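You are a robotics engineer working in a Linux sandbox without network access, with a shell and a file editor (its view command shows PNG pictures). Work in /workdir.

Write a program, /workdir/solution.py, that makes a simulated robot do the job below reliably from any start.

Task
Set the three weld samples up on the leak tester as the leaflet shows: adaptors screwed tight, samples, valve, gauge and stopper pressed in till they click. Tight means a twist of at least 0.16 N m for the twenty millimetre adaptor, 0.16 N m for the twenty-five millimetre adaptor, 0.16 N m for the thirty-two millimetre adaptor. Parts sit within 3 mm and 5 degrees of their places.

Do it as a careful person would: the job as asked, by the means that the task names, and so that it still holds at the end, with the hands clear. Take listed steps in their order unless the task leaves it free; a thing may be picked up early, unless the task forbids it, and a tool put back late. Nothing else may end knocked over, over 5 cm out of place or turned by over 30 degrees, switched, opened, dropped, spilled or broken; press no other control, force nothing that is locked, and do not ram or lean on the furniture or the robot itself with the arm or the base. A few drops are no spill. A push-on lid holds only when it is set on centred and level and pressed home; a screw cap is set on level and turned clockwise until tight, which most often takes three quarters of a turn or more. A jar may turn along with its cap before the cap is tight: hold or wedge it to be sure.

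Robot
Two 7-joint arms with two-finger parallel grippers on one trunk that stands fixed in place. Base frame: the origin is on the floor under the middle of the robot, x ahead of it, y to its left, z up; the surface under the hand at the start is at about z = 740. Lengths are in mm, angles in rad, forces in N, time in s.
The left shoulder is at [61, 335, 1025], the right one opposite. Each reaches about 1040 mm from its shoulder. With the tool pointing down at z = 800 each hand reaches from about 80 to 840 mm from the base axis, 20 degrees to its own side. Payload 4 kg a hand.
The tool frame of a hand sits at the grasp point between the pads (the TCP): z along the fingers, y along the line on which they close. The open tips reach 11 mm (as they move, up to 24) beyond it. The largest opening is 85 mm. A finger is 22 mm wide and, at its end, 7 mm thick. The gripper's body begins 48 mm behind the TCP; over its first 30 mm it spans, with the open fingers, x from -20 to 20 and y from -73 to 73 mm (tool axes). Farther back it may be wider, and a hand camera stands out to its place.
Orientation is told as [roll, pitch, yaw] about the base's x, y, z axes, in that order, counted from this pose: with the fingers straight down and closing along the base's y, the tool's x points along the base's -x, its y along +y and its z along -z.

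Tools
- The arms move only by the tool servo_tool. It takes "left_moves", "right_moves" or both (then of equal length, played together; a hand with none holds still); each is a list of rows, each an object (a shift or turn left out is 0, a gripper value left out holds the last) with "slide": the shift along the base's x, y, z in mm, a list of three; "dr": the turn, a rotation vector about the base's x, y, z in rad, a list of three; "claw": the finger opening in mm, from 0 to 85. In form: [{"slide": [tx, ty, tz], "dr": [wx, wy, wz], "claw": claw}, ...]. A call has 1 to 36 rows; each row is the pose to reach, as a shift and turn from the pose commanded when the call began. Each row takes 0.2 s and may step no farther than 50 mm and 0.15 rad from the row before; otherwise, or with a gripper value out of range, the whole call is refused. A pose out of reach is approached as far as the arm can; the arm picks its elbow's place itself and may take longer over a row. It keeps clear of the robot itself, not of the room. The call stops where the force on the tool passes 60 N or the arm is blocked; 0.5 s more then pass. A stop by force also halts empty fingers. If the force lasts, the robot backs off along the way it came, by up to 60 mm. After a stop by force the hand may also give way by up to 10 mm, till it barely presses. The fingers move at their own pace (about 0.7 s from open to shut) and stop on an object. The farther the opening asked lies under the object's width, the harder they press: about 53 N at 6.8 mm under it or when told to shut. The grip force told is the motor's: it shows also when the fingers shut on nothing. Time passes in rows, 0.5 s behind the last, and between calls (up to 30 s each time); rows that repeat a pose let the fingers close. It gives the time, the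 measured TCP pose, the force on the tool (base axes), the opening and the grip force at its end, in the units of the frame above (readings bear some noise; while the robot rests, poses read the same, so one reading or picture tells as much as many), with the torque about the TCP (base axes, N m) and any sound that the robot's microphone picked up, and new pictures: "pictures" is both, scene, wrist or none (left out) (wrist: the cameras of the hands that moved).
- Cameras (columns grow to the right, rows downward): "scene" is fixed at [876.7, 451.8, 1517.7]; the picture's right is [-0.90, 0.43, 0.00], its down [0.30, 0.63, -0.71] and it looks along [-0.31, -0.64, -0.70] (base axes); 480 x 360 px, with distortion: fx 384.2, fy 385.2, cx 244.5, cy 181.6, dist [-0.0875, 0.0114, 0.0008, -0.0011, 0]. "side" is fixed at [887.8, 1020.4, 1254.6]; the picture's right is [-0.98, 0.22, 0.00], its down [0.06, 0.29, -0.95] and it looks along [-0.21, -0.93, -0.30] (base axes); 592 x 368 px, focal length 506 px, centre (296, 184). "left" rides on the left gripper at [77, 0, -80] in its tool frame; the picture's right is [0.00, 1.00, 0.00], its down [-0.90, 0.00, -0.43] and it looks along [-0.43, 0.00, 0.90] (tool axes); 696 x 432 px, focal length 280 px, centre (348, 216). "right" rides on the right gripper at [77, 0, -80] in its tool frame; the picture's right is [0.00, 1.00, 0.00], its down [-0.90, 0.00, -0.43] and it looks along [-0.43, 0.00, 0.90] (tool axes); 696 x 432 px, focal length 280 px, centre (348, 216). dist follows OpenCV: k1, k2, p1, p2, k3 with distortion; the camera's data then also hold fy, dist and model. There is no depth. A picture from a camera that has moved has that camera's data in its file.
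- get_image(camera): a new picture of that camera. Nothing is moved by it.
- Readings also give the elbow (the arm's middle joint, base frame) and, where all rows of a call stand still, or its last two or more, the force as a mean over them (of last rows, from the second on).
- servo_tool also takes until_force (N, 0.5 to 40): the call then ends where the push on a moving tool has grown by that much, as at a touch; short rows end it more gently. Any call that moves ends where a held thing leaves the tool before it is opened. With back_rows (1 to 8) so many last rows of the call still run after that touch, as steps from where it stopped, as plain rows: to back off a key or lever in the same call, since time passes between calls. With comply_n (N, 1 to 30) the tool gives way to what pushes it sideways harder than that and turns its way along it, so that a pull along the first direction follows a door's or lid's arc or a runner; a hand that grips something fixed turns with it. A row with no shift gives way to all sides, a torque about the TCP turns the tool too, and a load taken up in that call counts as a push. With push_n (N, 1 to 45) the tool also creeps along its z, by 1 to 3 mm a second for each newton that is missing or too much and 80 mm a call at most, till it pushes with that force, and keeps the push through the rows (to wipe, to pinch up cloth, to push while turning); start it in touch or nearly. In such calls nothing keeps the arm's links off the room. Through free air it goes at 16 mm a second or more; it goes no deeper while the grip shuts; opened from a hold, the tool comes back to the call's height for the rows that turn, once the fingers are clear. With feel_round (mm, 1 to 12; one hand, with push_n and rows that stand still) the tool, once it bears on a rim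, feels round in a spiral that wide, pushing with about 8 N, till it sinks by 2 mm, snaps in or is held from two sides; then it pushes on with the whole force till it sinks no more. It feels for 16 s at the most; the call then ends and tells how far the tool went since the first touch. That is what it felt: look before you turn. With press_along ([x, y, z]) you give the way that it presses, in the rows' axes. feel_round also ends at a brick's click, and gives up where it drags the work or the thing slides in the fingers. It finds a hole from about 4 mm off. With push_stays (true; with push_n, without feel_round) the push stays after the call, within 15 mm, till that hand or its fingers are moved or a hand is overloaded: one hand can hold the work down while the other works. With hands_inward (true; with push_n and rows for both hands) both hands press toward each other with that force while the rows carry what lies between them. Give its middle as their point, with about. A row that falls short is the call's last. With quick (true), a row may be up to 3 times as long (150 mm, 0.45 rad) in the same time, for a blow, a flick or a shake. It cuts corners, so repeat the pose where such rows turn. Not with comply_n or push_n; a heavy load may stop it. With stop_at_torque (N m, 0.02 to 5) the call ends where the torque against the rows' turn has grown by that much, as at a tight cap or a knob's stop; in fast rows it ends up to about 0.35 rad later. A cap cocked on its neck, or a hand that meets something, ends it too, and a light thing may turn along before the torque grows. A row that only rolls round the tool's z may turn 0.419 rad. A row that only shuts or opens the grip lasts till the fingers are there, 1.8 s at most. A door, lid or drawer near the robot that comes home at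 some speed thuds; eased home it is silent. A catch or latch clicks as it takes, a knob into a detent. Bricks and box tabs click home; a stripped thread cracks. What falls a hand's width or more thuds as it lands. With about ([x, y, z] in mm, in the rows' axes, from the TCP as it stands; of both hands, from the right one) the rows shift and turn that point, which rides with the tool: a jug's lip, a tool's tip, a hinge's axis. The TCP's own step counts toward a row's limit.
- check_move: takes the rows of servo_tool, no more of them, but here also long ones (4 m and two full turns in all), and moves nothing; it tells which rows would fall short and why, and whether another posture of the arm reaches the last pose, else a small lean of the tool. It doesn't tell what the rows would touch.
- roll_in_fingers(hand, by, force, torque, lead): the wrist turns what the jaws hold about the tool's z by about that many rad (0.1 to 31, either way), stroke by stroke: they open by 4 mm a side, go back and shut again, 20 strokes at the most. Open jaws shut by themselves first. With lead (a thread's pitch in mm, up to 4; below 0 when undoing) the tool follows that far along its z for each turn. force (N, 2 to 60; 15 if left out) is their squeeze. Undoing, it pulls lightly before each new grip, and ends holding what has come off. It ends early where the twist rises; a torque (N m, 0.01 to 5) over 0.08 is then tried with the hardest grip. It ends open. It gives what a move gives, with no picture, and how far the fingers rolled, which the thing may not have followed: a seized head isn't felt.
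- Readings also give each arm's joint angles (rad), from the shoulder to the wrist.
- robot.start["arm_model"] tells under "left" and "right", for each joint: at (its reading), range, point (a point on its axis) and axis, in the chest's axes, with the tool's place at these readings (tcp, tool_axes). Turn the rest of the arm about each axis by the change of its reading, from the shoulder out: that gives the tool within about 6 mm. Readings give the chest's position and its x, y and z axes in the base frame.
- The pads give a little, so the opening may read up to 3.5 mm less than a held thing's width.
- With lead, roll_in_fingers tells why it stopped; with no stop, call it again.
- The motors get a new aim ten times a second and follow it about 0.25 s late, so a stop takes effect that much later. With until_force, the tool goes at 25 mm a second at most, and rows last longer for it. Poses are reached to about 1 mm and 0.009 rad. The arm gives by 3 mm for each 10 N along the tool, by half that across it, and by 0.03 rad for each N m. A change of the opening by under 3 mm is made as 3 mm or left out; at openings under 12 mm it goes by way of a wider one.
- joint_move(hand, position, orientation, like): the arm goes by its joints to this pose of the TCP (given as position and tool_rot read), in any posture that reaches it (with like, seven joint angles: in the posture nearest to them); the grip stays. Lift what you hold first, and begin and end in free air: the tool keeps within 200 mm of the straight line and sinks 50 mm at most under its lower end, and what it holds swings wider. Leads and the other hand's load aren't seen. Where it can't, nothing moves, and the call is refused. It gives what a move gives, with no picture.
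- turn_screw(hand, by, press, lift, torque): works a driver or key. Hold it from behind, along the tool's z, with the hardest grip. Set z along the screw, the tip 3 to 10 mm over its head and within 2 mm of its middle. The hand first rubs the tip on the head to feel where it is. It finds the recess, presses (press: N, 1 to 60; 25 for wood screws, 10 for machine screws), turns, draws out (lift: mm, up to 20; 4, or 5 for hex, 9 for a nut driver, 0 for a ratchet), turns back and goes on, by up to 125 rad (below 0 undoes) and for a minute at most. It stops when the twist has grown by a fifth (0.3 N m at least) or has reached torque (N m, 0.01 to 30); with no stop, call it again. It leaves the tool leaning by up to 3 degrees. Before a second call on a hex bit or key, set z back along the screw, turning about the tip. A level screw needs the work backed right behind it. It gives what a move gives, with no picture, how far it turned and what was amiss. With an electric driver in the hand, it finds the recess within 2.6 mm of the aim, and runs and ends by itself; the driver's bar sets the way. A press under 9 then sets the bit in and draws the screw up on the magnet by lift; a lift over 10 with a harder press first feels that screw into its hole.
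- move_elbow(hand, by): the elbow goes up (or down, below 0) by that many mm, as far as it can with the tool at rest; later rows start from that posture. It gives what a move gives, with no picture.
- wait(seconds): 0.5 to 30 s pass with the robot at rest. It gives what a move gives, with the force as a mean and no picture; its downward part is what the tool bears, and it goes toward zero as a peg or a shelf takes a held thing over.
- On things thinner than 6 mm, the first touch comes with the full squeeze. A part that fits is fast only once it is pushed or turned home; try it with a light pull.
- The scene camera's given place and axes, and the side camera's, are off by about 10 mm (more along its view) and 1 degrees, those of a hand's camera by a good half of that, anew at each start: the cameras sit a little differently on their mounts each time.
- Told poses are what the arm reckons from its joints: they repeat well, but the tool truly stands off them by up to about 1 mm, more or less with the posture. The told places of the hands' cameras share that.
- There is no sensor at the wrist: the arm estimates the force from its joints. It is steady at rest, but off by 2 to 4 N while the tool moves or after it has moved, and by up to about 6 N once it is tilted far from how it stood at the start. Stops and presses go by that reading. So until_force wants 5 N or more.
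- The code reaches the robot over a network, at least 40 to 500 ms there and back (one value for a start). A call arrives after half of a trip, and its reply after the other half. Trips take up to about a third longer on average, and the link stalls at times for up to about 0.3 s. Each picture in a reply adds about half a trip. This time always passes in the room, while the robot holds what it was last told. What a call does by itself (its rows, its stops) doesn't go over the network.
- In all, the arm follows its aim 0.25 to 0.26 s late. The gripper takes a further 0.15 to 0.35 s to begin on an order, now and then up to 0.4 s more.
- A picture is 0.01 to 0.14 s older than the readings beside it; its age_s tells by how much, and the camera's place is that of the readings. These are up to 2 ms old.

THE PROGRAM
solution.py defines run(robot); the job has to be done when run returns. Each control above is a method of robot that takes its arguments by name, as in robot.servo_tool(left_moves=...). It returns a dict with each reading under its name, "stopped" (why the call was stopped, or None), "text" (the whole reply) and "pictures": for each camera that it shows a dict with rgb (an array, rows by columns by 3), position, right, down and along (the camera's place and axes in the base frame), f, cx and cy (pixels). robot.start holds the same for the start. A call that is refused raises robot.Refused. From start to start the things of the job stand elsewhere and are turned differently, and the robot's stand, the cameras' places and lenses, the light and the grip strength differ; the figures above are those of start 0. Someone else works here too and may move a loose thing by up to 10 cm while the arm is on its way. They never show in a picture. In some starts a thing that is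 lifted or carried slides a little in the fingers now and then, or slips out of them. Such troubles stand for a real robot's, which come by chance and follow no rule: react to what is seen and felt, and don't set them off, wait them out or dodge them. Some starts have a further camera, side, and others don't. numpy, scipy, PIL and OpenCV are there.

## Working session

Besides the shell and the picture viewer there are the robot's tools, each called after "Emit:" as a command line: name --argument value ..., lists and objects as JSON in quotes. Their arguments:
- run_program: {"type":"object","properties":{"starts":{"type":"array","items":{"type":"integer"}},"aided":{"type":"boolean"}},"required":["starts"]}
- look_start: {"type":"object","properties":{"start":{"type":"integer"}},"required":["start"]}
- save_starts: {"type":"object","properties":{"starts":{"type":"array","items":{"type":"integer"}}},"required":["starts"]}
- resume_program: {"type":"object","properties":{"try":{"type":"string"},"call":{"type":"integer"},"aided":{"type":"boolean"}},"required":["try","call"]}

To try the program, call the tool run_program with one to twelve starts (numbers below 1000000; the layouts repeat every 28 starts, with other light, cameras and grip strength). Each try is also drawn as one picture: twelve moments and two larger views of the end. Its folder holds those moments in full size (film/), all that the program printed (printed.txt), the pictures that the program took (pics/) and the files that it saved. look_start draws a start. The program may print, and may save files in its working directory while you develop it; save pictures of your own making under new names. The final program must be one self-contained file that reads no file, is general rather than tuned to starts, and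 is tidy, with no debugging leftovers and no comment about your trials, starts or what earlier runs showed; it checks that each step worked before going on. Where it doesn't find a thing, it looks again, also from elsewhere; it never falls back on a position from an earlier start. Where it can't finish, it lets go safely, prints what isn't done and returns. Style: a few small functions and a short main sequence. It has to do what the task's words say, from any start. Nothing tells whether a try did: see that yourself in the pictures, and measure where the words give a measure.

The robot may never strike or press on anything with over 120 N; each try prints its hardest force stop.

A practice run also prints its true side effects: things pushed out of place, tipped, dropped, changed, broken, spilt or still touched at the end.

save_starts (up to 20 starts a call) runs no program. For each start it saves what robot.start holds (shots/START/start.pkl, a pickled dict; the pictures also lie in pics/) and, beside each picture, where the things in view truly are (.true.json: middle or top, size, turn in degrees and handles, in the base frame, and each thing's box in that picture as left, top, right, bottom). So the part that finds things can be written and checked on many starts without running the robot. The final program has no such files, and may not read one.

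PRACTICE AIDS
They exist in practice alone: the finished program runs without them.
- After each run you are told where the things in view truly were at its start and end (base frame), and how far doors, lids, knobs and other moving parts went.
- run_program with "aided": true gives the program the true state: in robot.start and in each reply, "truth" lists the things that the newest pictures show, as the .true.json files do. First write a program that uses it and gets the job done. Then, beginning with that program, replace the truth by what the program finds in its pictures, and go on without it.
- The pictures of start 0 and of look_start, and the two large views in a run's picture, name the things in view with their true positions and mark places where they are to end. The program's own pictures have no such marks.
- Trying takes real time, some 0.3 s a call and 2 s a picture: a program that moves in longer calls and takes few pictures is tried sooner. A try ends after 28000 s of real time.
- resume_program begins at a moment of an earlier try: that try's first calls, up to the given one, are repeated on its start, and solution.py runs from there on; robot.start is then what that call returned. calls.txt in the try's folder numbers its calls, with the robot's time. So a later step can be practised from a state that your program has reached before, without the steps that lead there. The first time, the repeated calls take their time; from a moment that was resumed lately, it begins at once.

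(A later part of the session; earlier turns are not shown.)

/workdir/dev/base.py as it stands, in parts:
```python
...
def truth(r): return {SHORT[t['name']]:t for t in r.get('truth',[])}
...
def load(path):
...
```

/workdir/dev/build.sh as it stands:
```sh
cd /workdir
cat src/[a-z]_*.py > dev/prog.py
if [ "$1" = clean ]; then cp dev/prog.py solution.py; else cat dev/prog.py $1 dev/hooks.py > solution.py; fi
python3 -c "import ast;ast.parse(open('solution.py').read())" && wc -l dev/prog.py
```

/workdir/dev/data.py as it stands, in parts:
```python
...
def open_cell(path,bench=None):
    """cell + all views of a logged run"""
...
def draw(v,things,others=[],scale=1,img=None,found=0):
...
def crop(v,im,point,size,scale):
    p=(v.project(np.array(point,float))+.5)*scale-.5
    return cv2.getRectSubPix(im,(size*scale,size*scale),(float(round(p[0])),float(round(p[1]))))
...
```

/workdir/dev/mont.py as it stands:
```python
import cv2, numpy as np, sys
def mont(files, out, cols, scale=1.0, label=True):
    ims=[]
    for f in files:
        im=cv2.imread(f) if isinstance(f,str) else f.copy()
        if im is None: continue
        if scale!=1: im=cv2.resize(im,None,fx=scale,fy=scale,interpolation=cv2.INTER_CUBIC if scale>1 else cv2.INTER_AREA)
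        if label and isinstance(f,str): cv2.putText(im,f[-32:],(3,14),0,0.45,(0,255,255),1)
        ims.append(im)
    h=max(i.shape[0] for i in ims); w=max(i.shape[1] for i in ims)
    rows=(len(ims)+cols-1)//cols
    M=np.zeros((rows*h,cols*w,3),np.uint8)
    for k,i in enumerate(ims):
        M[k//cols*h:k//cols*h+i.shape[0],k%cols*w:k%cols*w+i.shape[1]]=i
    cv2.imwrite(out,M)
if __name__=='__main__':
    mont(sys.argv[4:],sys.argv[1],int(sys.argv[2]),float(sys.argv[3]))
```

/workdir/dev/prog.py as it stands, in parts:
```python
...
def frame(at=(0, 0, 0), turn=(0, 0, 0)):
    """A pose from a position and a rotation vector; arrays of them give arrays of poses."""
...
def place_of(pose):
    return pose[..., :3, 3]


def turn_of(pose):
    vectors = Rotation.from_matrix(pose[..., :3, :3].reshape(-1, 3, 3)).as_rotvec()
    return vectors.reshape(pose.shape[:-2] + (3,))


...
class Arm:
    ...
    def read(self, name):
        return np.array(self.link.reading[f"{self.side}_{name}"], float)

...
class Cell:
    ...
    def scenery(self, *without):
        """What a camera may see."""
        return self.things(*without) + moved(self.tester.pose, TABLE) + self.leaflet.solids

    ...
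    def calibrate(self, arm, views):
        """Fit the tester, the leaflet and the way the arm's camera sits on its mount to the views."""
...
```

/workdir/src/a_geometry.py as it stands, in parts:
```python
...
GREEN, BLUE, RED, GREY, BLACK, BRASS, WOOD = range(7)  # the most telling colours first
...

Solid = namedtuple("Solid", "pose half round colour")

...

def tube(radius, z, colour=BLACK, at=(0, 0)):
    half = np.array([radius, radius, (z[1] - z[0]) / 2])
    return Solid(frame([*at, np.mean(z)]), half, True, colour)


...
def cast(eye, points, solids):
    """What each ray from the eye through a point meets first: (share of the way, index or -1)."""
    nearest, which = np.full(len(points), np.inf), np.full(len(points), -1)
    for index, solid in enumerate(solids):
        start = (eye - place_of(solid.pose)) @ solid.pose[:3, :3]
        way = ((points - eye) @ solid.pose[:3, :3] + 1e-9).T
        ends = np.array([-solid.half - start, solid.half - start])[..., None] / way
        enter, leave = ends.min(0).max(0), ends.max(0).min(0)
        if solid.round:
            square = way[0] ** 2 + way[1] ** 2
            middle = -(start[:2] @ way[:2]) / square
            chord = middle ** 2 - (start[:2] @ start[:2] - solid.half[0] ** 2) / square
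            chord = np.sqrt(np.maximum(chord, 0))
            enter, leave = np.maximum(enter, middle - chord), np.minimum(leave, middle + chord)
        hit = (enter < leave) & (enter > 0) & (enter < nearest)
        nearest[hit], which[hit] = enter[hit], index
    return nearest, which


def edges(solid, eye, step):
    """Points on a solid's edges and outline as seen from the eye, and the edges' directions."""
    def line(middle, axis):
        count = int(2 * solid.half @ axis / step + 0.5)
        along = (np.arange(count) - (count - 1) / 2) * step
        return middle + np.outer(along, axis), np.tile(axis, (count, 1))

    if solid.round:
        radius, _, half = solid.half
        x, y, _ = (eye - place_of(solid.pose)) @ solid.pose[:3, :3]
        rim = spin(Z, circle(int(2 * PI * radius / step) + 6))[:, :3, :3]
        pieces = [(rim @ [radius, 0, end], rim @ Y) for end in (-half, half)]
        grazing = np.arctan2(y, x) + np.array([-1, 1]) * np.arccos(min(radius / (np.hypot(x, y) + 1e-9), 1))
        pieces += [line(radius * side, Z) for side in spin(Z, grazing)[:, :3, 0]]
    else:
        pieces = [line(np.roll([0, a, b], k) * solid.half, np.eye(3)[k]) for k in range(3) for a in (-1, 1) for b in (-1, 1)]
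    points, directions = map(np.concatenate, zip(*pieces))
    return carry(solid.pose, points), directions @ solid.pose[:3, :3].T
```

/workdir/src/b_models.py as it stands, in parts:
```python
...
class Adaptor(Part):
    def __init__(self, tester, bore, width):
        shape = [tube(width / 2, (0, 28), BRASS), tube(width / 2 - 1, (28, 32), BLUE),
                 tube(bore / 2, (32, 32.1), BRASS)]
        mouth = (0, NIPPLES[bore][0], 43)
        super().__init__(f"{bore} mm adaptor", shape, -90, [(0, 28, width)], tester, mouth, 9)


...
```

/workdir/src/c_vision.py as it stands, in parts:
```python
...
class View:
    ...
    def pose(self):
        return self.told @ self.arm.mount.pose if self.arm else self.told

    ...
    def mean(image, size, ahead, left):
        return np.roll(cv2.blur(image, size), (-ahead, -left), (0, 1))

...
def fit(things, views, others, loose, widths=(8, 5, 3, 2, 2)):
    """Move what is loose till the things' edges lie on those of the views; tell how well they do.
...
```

View /workdir/runs/015_start18/film.png

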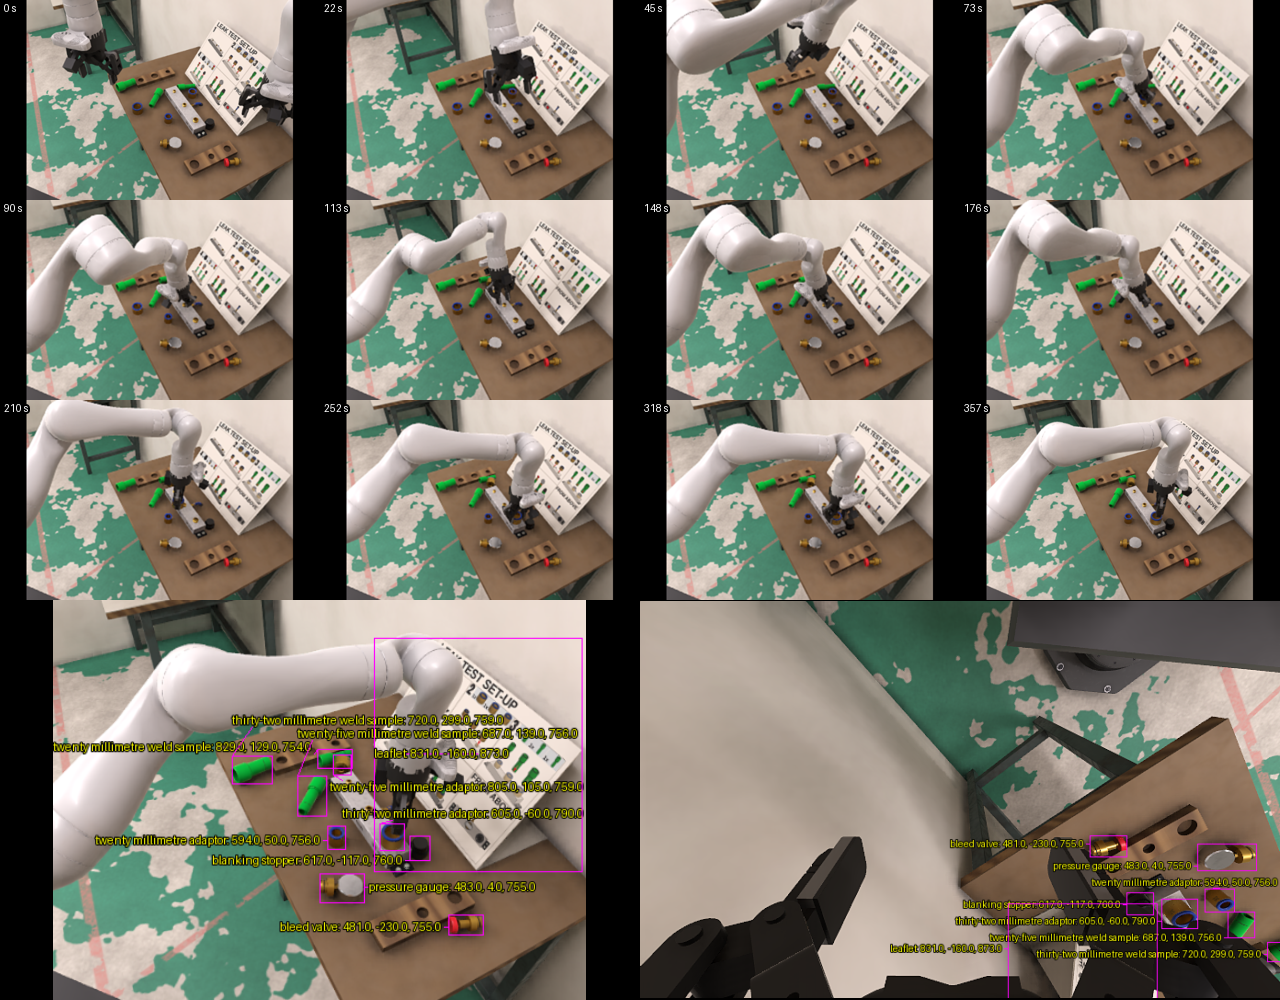

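```bash
cd /workdir/dev && cat > t23.py <<'E'
from data import *
cell,views,T,L=open_cell(sys.argv[1])
cell.calibrate(views[0].arm,views[:6]); print(place_of(views[0].arm.mount.pose),np.degrees(turn_of(views[0].arm.mount.pose)))
ims=[]
for v in views[6:]:
    t={k:v.truth[k] for k in('a25','a32') if k in v.truth}
    print(v.k,place_of(v.tool),v.gap,{k:(x['centre'],x['tilt']) for k,x in t.items()})
    things=[]
    for k,x in t.items():
        p=cell.by[k]; p.pose=frame(np.array(x['centre'])-16*Z); things.append(p)
    im=draw(v,things+[cell.tester],[],1)
    ims.append(im[100:,150:550])
mont(ims,'m.png',3)
E
python3 t23.py ../runs/015_start18
```

```text
calibrated left 6 0.54
[-5.86 -1.58  0.67] [-0.71  0.33 -0.01]
19 [763.8  -6.3 830.4] 47.2 {'a25': ([767.0, -9.0, 756.0], 0), 'a32': ([602.0, 191.0, 756.0], 0)}
24 [664.6   3.8 830.7] 38.9 {'a25': ([668.0, 2.0, 811.0], 1), 'a32': ([602.0, 191.0, 756.0], 0)}
26 [659.    8.  837.9] 38.9 {'a25': ([664.0, 5.0, 819.0], 3), 'a32': ([602.0, 191.0, 756.0], 0)}
87 [601.8 190.8 823.1] 54.0 {'a25': ([805.0, 105.0, 759.0], 90), 'a32': ([602.0, 191.0, 756.0], 0)}
94 [603.5 -59.4 824.9] 46.1 {'a25': ([805.0, 105.0, 759.0], 90), 'a32': ([605.0, -59.0, 812.0], 0)}
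96 [599.6 -60.7 830.5] 46.1 {'a25': ([805.0, 105.0, 759.0], 90), 'a32': ([601.0, -60.0, 818.0], 0)}
```

View /workdir/dev/m.png

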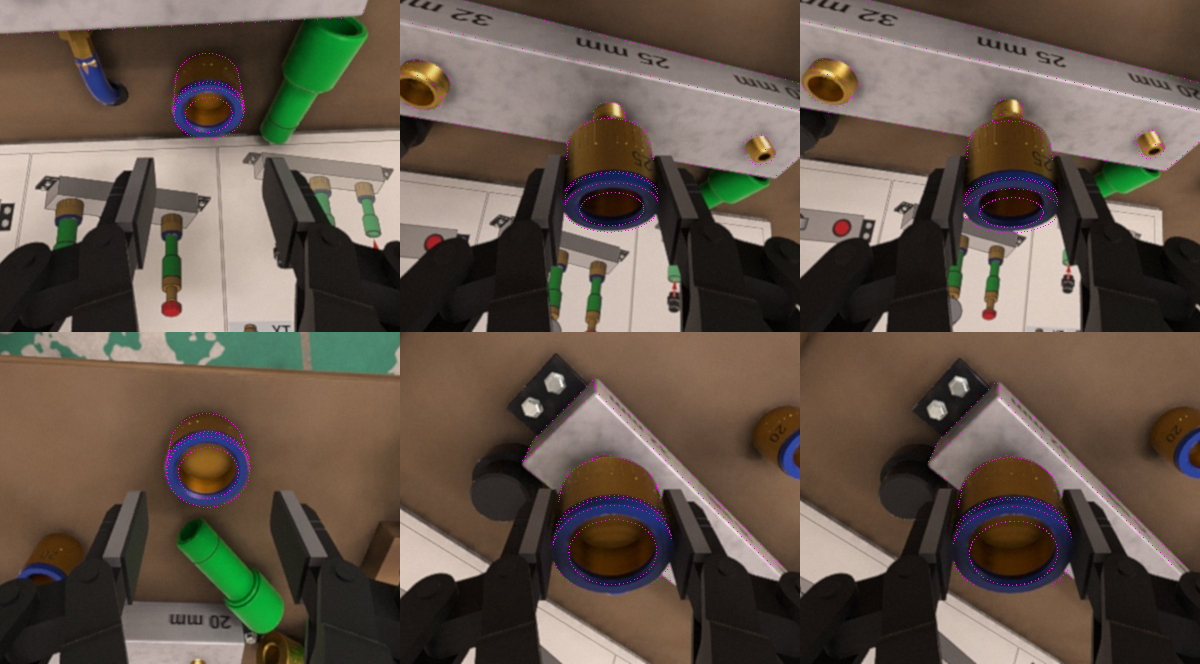

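```bash
cd /workdir/dev && cat > t23.py <<'E'
from data import *
cell,views,T,L=open_cell(sys.argv[1])
cell.calibrate(views[0].arm,views[:6])
ims=[]
for v,k in ((views[7],'a25'),(views[10],'a32')):
    p=cell.by[k]; p.pose=frame(np.array(v.truth[k]['centre'])-16*Z)
    im=draw(v,[p],cell.scenery(p),4,found=6); ims.append(crop(v,im,p.middle,140,4))
    true=p.pose
    for w in ((20,14,9,6,4,3,2),(9,6,4,3,2),(4,3,2)):
        p.pose=true; q=fit([p],[v],cell.scenery(p),[(p,v.tool,[4,.5,4,.01,.15,.01])],w)
        ch=inv(v.tool)@p.pose@inv(true)@v.tool; print(k,w,round(q,2),place_of(ch),np.degrees(turn_of(ch)))
    p.pose=None
mont(ims,'m.png',2)
E
python3 t23.py ../runs/015_start18
```

```text
calibrated left 6 0.54
a25 (20, 14, 9, 6, 4, 3, 2) 0.25 [ 0.53 -0.11  1.26] [ 0.04 -2.3  -0.  ]
a25 (9, 6, 4, 3, 2) 0.26 [ 0.53 -0.12  1.25] [ 0.05 -2.28 -0.  ]
a25 (4, 3, 2) 0.25 [ 0.52 -0.11  1.24] [ 0.04 -2.25  0.  ]
a32 (20, 14, 9, 6, 4, 3, 2) 0.24 [-0.58 -0.09  2.82] [-0.03 -1.38  0.  ]
a32 (9, 6, 4, 3, 2) 0.26 [ 0.01 -0.14  2.  ] [-0.02 -1.73  0.  ]
a32 (4, 3, 2) 0.27 [ 0.9  -0.25  0.62] [-0.05 -2.55  0.01]
```

View /workdir/dev/m.png

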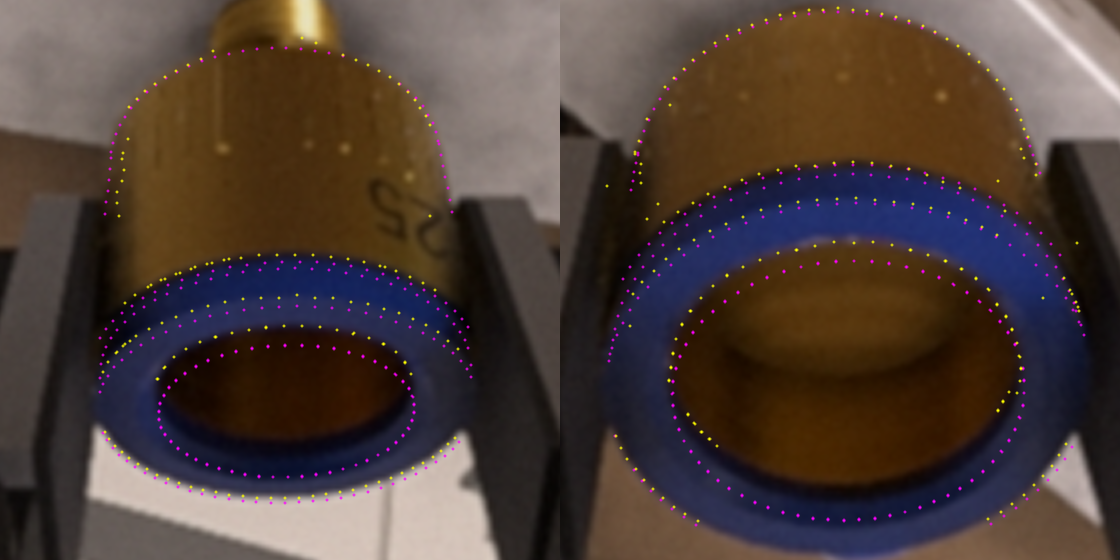

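```bash
cd /workdir/dev && python3 - <<'E'
from data import *
L=load('../runs/015_start18/log.pkl')
for k,(n,kw,r) in enumerate(L):
    if 'heard' in r: print(k,r['t'],r['heard'])
    if 'a25' in truth(r): print(k,truth(r)['a25']['centre'])
print(L[-3][2]['text'][:900])
L=load('../runs/008_start6/log.pkl')
for k,(n,kw,r) in enumerate(L):
    if n=='roll_in_fingers': print(k,kw,r['t'],r['right_position'],r['right_torque'],{a:b for a,b in r.items() if not a.startswith(('left_','right_','chest')) and a not in('text','truth','pictures','t')})
E
```

```text
0 [767.0, -9.0, 756.0]
1 [767.0, -9.0, 756.0]
2 [767.0, -9.0, 756.0]
3 [767.0, -9.0, 756.0]
4 [767.0, -9.0, 756.0]
5 [767.0, -9.0, 756.0]
6 [767.0, -9.0, 756.0]
7 [767.0, -9.0, 756.0]
8 [767.0, -9.0, 756.0]
9 [767.0, -9.0, 756.0]
10 [767.0, -9.0, 756.0]
11 [767.0, -9.0, 756.0]
12 [767.0, -9.0, 756.0]
13 [767.0, -9.0, 756.0]
14 [767.0, -9.0, 756.0]
15 [767.0, -9.0, 756.0]
16 [767.0, -9.0, 756.0]
17 [767.0, -9.0, 756.0]
18 [767.0, -9.0, 756.0]
19 [767.0, -9.0, 756.0]
20 [767.0, -9.0, 756.0]
21 [767.0, -9.0, 756.0]
22 [767.0, -9.0, 756.0]
23 [668.0, 2.0, 812.0]
24 [668.0, 2.0, 811.0]
25 [664.0, 6.0, 819.0]
26 [664.0, 5.0, 819.0]
27 [662.0, 6.0, 820.0]
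28 [662.0, 6.0, 800.0]
29 [664.0, 8.0, 795.0]
30 [753.0, -40.0, 782.0]
31 [805.0, 105.0, 759.0]
32 [805.0, 105.0, 759.0]
33 [805.0, 105.0, 759.0]
34 [805.0, 105.0, 759.0]
35 [805.0, 105.0, 759.0]
36 [805.0, 105.0, 759.0]
37 [805.0, 105.0, 759.0]
38 [805.0, 105.0, 759.0]
39 [805.0, 105.0, 759.0]
40 [805.0, 105.0, 759.0]
41 [805.0, 105.0, 759.0]
42 [805.0, 105.0, 759.0]
43 [805.0, 105.0, 759.0]
44 [805.0, 105.0, 759.0]
45 [805.0, 105.0, 759.0]
46 [805.0, 105.0, 759.0]
47 [805.0, 105.0, 759.0]
48 [805.0, 105.0, 759.0]
49 [805.0, 105.0, 759.0]
50 [805.0, 105.0, 759.0]
51 [805.0, 105.0, 759.0]
52 [805.0, 105.0, 759.0]
53 [805.0, 105.0, 759.0]
54 [805.0, 105.0, 759.0]
55 [805.0, 105.0, 759.0]
56 [805.0, 105.0, 759.0]
57 [805.0, 105.0, 759.0]
58 [805.0, 105.0, 759.0]
59 [805.0, 105.0, 759.0]
60 [805.0, 105.0, 759.0]
61 [805.0, 105.0, 759.0]
62 [805.0, 105.0, 759.0]
63 [805.0, 105.0, 759.0]
64 [805.0, 105.0, 759.0]
65 [805.0, 105.0, 759.0]
66 [805.0, 105.0, 759.0]
67 [805.0, 105.0, 759.0]
68 [805.0, 105.0, 759.0]
69 [805.0, 105.0, 759.0]
70 [805.0, 105.0, 759.0]
71 [805.0, 105.0, 759.0]
72 [805.0, 105.0, 759.0]
73 [805.0, 105.0, 759.0]
74 [805.0, 105.0, 759.0]
75 [805.0, 105.0, 759.0]
76 [805.0, 105.0, 759.0]
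77 [805.0, 105.0, 759.0]
78 [805.0, 105.0, 759.0]
79 [805.0, 105.0, 759.0]
80 [805.0, 105.0, 759.0]
81 [805.0, 105.0, 759.0]
82 [805.0, 105.0, 759.0]
83 [805.0, 105.0, 759.0]
84 [805.0, 105.0, 759.0]
85 [805.0, 105.0, 759.0]
86 [805.0, 105.0, 759.0]
87 [805.0, 105.0, 759.0]
88 [805.0, 105.0, 759.0]
89 [805.0, 105.0, 759.0]
90 [805.0, 105.0, 759.0]
91 [805.0, 105.0, 759.0]
92 [805.0, 105.0, 759.0]
93 [805.0, 105.0, 759.0]
94 [805.0, 105.0, 759.0]
95 [805.0, 105.0, 759.0]
96 [805.0, 105.0, 759.0]
97 [805.0, 105.0, 759.0]
98 [805.0, 105.0, 759.0]
99 [805.0, 105.0, 759.0]
100 [805.0, 105.0, 759.0]
101 [805.0, 105.0, 759.0]
102 [805.0, 105.0, 759.0]
103 [805.0, 105.0, 759.0]
104 [805.0, 105.0, 759.0]
105 [805.0, 105.0, 759.0]
106 [805.0, 105.0, 759.0]
107 [805.0, 105.0, 759.0]
108 [805.0, 105.0, 759.0]
109 [805.0, 105.0, 759.0]
110 [805.0, 105.0, 759.0]
111 [805.0, 105.0, 759.0]
112 [805.0, 105.0, 759.0]
113 [805.0, 105.0, 759.0]
114 [805.0, 105.0, 759.0]
115 [805.0, 105.0, 759.0]
116 [805.0, 105.0, 759.0]
117 [805.0, 105.0, 759.0]
118 [805.0, 105.0, 759.0]
119 [805.0, 105.0, 759.0]
120 [805.0, 105.0, 759.0]
121 [805.0, 105.0, 759.0]
122 [805.0, 105.0, 759.0]
123 [805.0, 105.0, 759.0]
124 [805.0, 105.0, 759.0]
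125 [805.0, 105.0, 759.0]
126 [805.0, 105.0, 759.0]
127 [805.0, 105.0, 759.0]
128 [805.0, 105.0, 759.0]
129 [805.0, 105.0, 759.0]
130 [805.0, 105.0, 759.0]
131 [805.0, 105.0, 759.0]
132 [805.0, 105.0, 759.0]
133 [805.0, 105.0, 759.0]
134 [805.0, 105.0, 759.0]
135 [805.0, 105.0, 759.0]
136 [805.0, 105.0, 759.0]
137 [805.0, 105.0, 759.0]
138 [805.0, 105.0, 759.0]
139 [805.0, 105.0, 759.0]
140 [805.0, 105.0, 759.0]
141 [805.0, 105.0, 759.0]
142 [805.0, 105.0, 759.0]
143 [805.0, 105.0, 759.0]
144 [805.0, 105.0, 759.0]
145 [805.0, 105.0, 759.0]
146 [805.0, 105.0, 759.0]
147 [805.0, 105.0, 759.0]
148 [805.0, 105.0, 759.0]
149 [805.0, 105.0, 759.0]
150 [805.0, 105.0, 759.0]
151 [805.0, 105.0, 759.0]
152 [805.0, 105.0, 759.0]
153 [805.0, 105.0, 759.0]
154 [805.0, 105.0, 759.0]
155 [805.0, 105.0, 759.0]
156 [805.0, 105.0, 759.0]
157 [805.0, 105.0, 759.0]
158 [805.0, 105.0, 759.0]
159 [805.0, 105.0, 759.0]
t: 353.8
left_position: [605.3, -65.4, 809.6]
left_tool_rot: [-0.005, -0.01, 1.765]
left_force: [2.4, -0.8, 0.5]
left_mean force: [2.32, -0.81, 0.63]
left_torque: [0.07, -0.09, 0.62]
left_finger_gap: 46.1
left_grip_force: 49.2
left_joint angles: [0.501, 1.138, -0.415, 0.768, 0.403, 1.299, 0.578]
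left_elbow: [397.1, 151.9, 1203.0]
right_position: [286.9, -528.2, 1074.6]
right_tool_rot: [0.001, 0.007, 0.084]
right_force: [0.1, -0.7, -0.2]
right_mean force: [0.13, -0.68, -0.21]
right_torque: [0.18, 0.2, 0.16]
right_finger_gap: 85.1
right_grip_force: 0.0
right_joint angles: [-0.508, -0.019, 0.208, 1.785, 0.007, 1.381, -2.344]
right_elbow: [50.9, -332.0, 1445.9]
left joints allow a turn about the tool's z of: [2.618, -4.014]
chest position: [0.0, -0.2, 1024.8]
chest axes: [[1.0, 0.0, -0.0001], [0.0, 1.0, 0.0], [0.0001, 0.0, 1.0]]
```

```bash
cd /workdir/dev && cat > moves.py <<'E'
from data import *
L=load(sys.argv[1]+'/log.pkl'); last={}; lo,hi=(int(x) for x in sys.argv[2:4]) if len(sys.argv)>2 else (0,9999)
for k,(n,kw,r) in enumerate(L):
    ch=''
    for a,t in truth(r).items():
        if a in last and norm(np.subtract(t['centre'],last[a]))>1.5: ch+=f" {a}{np.array(t['centre']).astype(int)}/{t.get('tilt')}"; last[a]=t['centre']
        last.setdefault(a,t['centre'])
    h='left' if 'left_moves' in kw or kw.get('hand')=='left' else 'right'
    if lo<=k<=hi and (ch or 'heard' in r or len(sys.argv)>4): print(k,r['t'],h[0],r.get(h+'_position'),r.get(h+'_finger_gap'),r.get(h+'_force'),r.get('heard',''),(r['stopped'] or '')[:70],ch)
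E
python3 moves.py ../runs/015_start18 20 34 all; python3 - <<'E'
from data import *
L=load('../runs/015_start18/log.pkl')
for k in (27,28,29,30,31): print(k,{a:(len(b),b[-1]) if isinstance(b,list) else b for a,b in L[k][1].items()},L[k][2]['left_tool_rot'])
E
ls ../runs/015_start18/film
```

```text
20 63.0 l [764.4, -6.3, 811.1] 47.2 [0.7, 0.4, 0.7]   
21 65.1 l [763.7, -6.3, 774.1] 47.2 [-0.9, 1.5, 0.9]   
22 67.3 l [763.5, -5.7, 775.3] 38.9 [-0.5, 1.3, 0.4]   
23 69.8 l [664.4, 4.0, 830.8] 38.9 [0.0, 0.0, -1.7]    a25[668   2 812]/1
24 70.7 l [664.6, 3.8, 830.7] 38.9 [0.4, 0.3, -1.9]   
25 71.8 l [658.9, 8.1, 838.2] 38.9 [0.3, 0.9, -1.3]    a25[664   6 819]/3
26 72.8 l [659.0, 8.0, 837.9] 38.9 [0.3, 0.7, -1.3]   
27 74.0 l [657.4, 8.5, 838.4] 38.9 [-0.1, -0.1, -1.8]    a25[662   6 820]/3
28 75.6 l [657.5, 8.0, 818.6] 38.9 [-0.8, 0.9, 2.4]    a25[662   6 800]/3
29 77.7 l [657.4, 8.1, 818.5] 47.2 [-0.4, 1.3, 0.4]    a25[664   8 795]/18
30 78.7 l [656.5, 7.3, 816.4] 47.2 [0.6, 1.4, 0.2]    a25[753 -40 782]/69
31 80.0 l [657.3, 7.2, 816.2] 37.3 [0.9, 0.7, -0.1]    s20[829 129 754]/85 a25[805 105 759]/90 leaf[ 831 -160  873]/0
32 83.8 l [672.9, 11.9, 815.4] 37.3 [-0.7, 1.6, -0.6]   
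33 85.1 l [673.6, 11.7, 815.4] 47.2 [-0.6, 2.1, -1.2]   
34 88.7 l [657.2, 7.5, 815.3] 47.2 [-0.6, 1.1, 0.8]   
27 {'left_moves': (1, {'slide': [-1.4746322867035815, 0.44957429152525386, 0.3595625589636029], 'dr': [0.005273383522345677, -0.0006090305910786947, -0.0005347476919858763]})} [0.002, -0.332, -0.525]
28 {'left_moves': (1, {'slide': [0.12536771329644125, -0.050425708474746145, -22.140437441036397], 'dr': [0.0020383474859529786, 0.007031375852794578, 0.0002194065426433119]}), 'until_force': 6} [0.002, -0.325, -0.524]
29 {'left_moves': (1, {'claw': 47.0})} [0.002, -0.325, -0.524]
30 {'left_moves': (1, {'slide': [-0.5490975141995023, -1.3214696798160812, 0.0], 'dr': [-1.4448507344323748e-17, 1.6596987075497514e-17, 0.13]})} [0.002, -0.326, -0.389]
31 {'left_moves': (1, {'claw': 37})} [0.002, -0.324, -0.389]
00_0s.png
01_22s.png
02_45s.png
03_73s.png
04_90s.png
05_113s.png
06_148s.png
07_176s.png
08_210s.png
09_252s.png
10_318s.png
11_357s.png
```

```bash
cd /workdir && python3 - <<'E'
s=open('src/a_geometry.py').read()
s=s.replace('Solid = namedtuple("Solid", "pose half round colour")','Solid = namedtuple("Solid", "pose half round colour hole", defaults=[0])')
s=s.replace('''def tube(radius, z, colour=BLACK, at=(0, 0)):''','''def tube(radius, z, colour=BLACK, hole=0, at=(0, 0)):''')
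s=s.replace("return Solid(frame([*at, np.mean(z)]), half, True, colour)","return Solid(frame([*at, np.mean(z)]), half, True, colour, hole)")
s=s.replace('''            chord = middle ** 2 - (start[:2] @ start[:2] - solid.half[0] ** 2) / square
            chord = np.sqrt(np.maximum(chord, 0))
            enter, leave = np.maximum(enter, middle - chord), np.minimum(leave, middle + chord)
''','''            outer, inner = (np.sqrt(np.maximum(middle ** 2 + (radius ** 2 - start[:2] @ start[:2]) / square, 0))
                            for radius in (solid.half[0], solid.hole))
            enter, leave = np.maximum(enter, middle - outer), np.minimum(leave, middle + outer)
            enter = np.where(abs(enter - middle) < inner, middle + inner, enter)
''')
s=s.replace("pieces = [(rim @ [radius, 0, end], rim @ Y) for end in (-half, half)]","pieces = [(rim @ [out, 0, end], rim @ Y) for end in (-half, half) for out in (radius, solid.hole) if out]")
open('src/a_geometry.py','w').write(s)
s=open('src/b_models.py').read()
s=s.replace('''        shape = [tube(width / 2, (0, 28), BRASS), tube(width / 2 - 1, (28, 32), BLUE),
                 tube(bore / 2, (32, 32.1), BRASS)]
''','''        shape = [tube(width / 2, (0, 14), BRASS), tube(width / 2, (14, 28), BRASS, bore / 2 + 0.3),
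                 tube(width / 2, (28, 32), BLUE, bore / 2 + 0.3)]
''')
open('src/b_models.py','w').write(s)
E
sh dev/build.sh; cd dev; python3 t23.py ../runs/015_start18
```

```text
1055 dev/prog.py
calibrated left 6 0.54
a25 (20, 14, 9, 6, 4, 3, 2) 0.29 [-0.58  0.08  1.72] [-0.29 -0.58  0.07]
a25 (9, 6, 4, 3, 2) 0.29 [-0.58  0.09  1.75] [-0.3  -0.58  0.08]
a25 (4, 3, 2) 0.3 [-0.44  0.04  1.55] [-0.24 -0.56  0.06]
a32 (20, 14, 9, 6, 4, 3, 2) 0.27 [ 0.23 -0.22  0.1 ] [-0.11  0.14  0.01]
a32 (9, 6, 4, 3, 2) 0.27 [ 0.23 -0.23  0.1 ] [-0.11  0.15  0.01]
a32 (4, 3, 2) 0.27 [ 0.22 -0.22  0.1 ] [-0.11  0.18  0.01]
```

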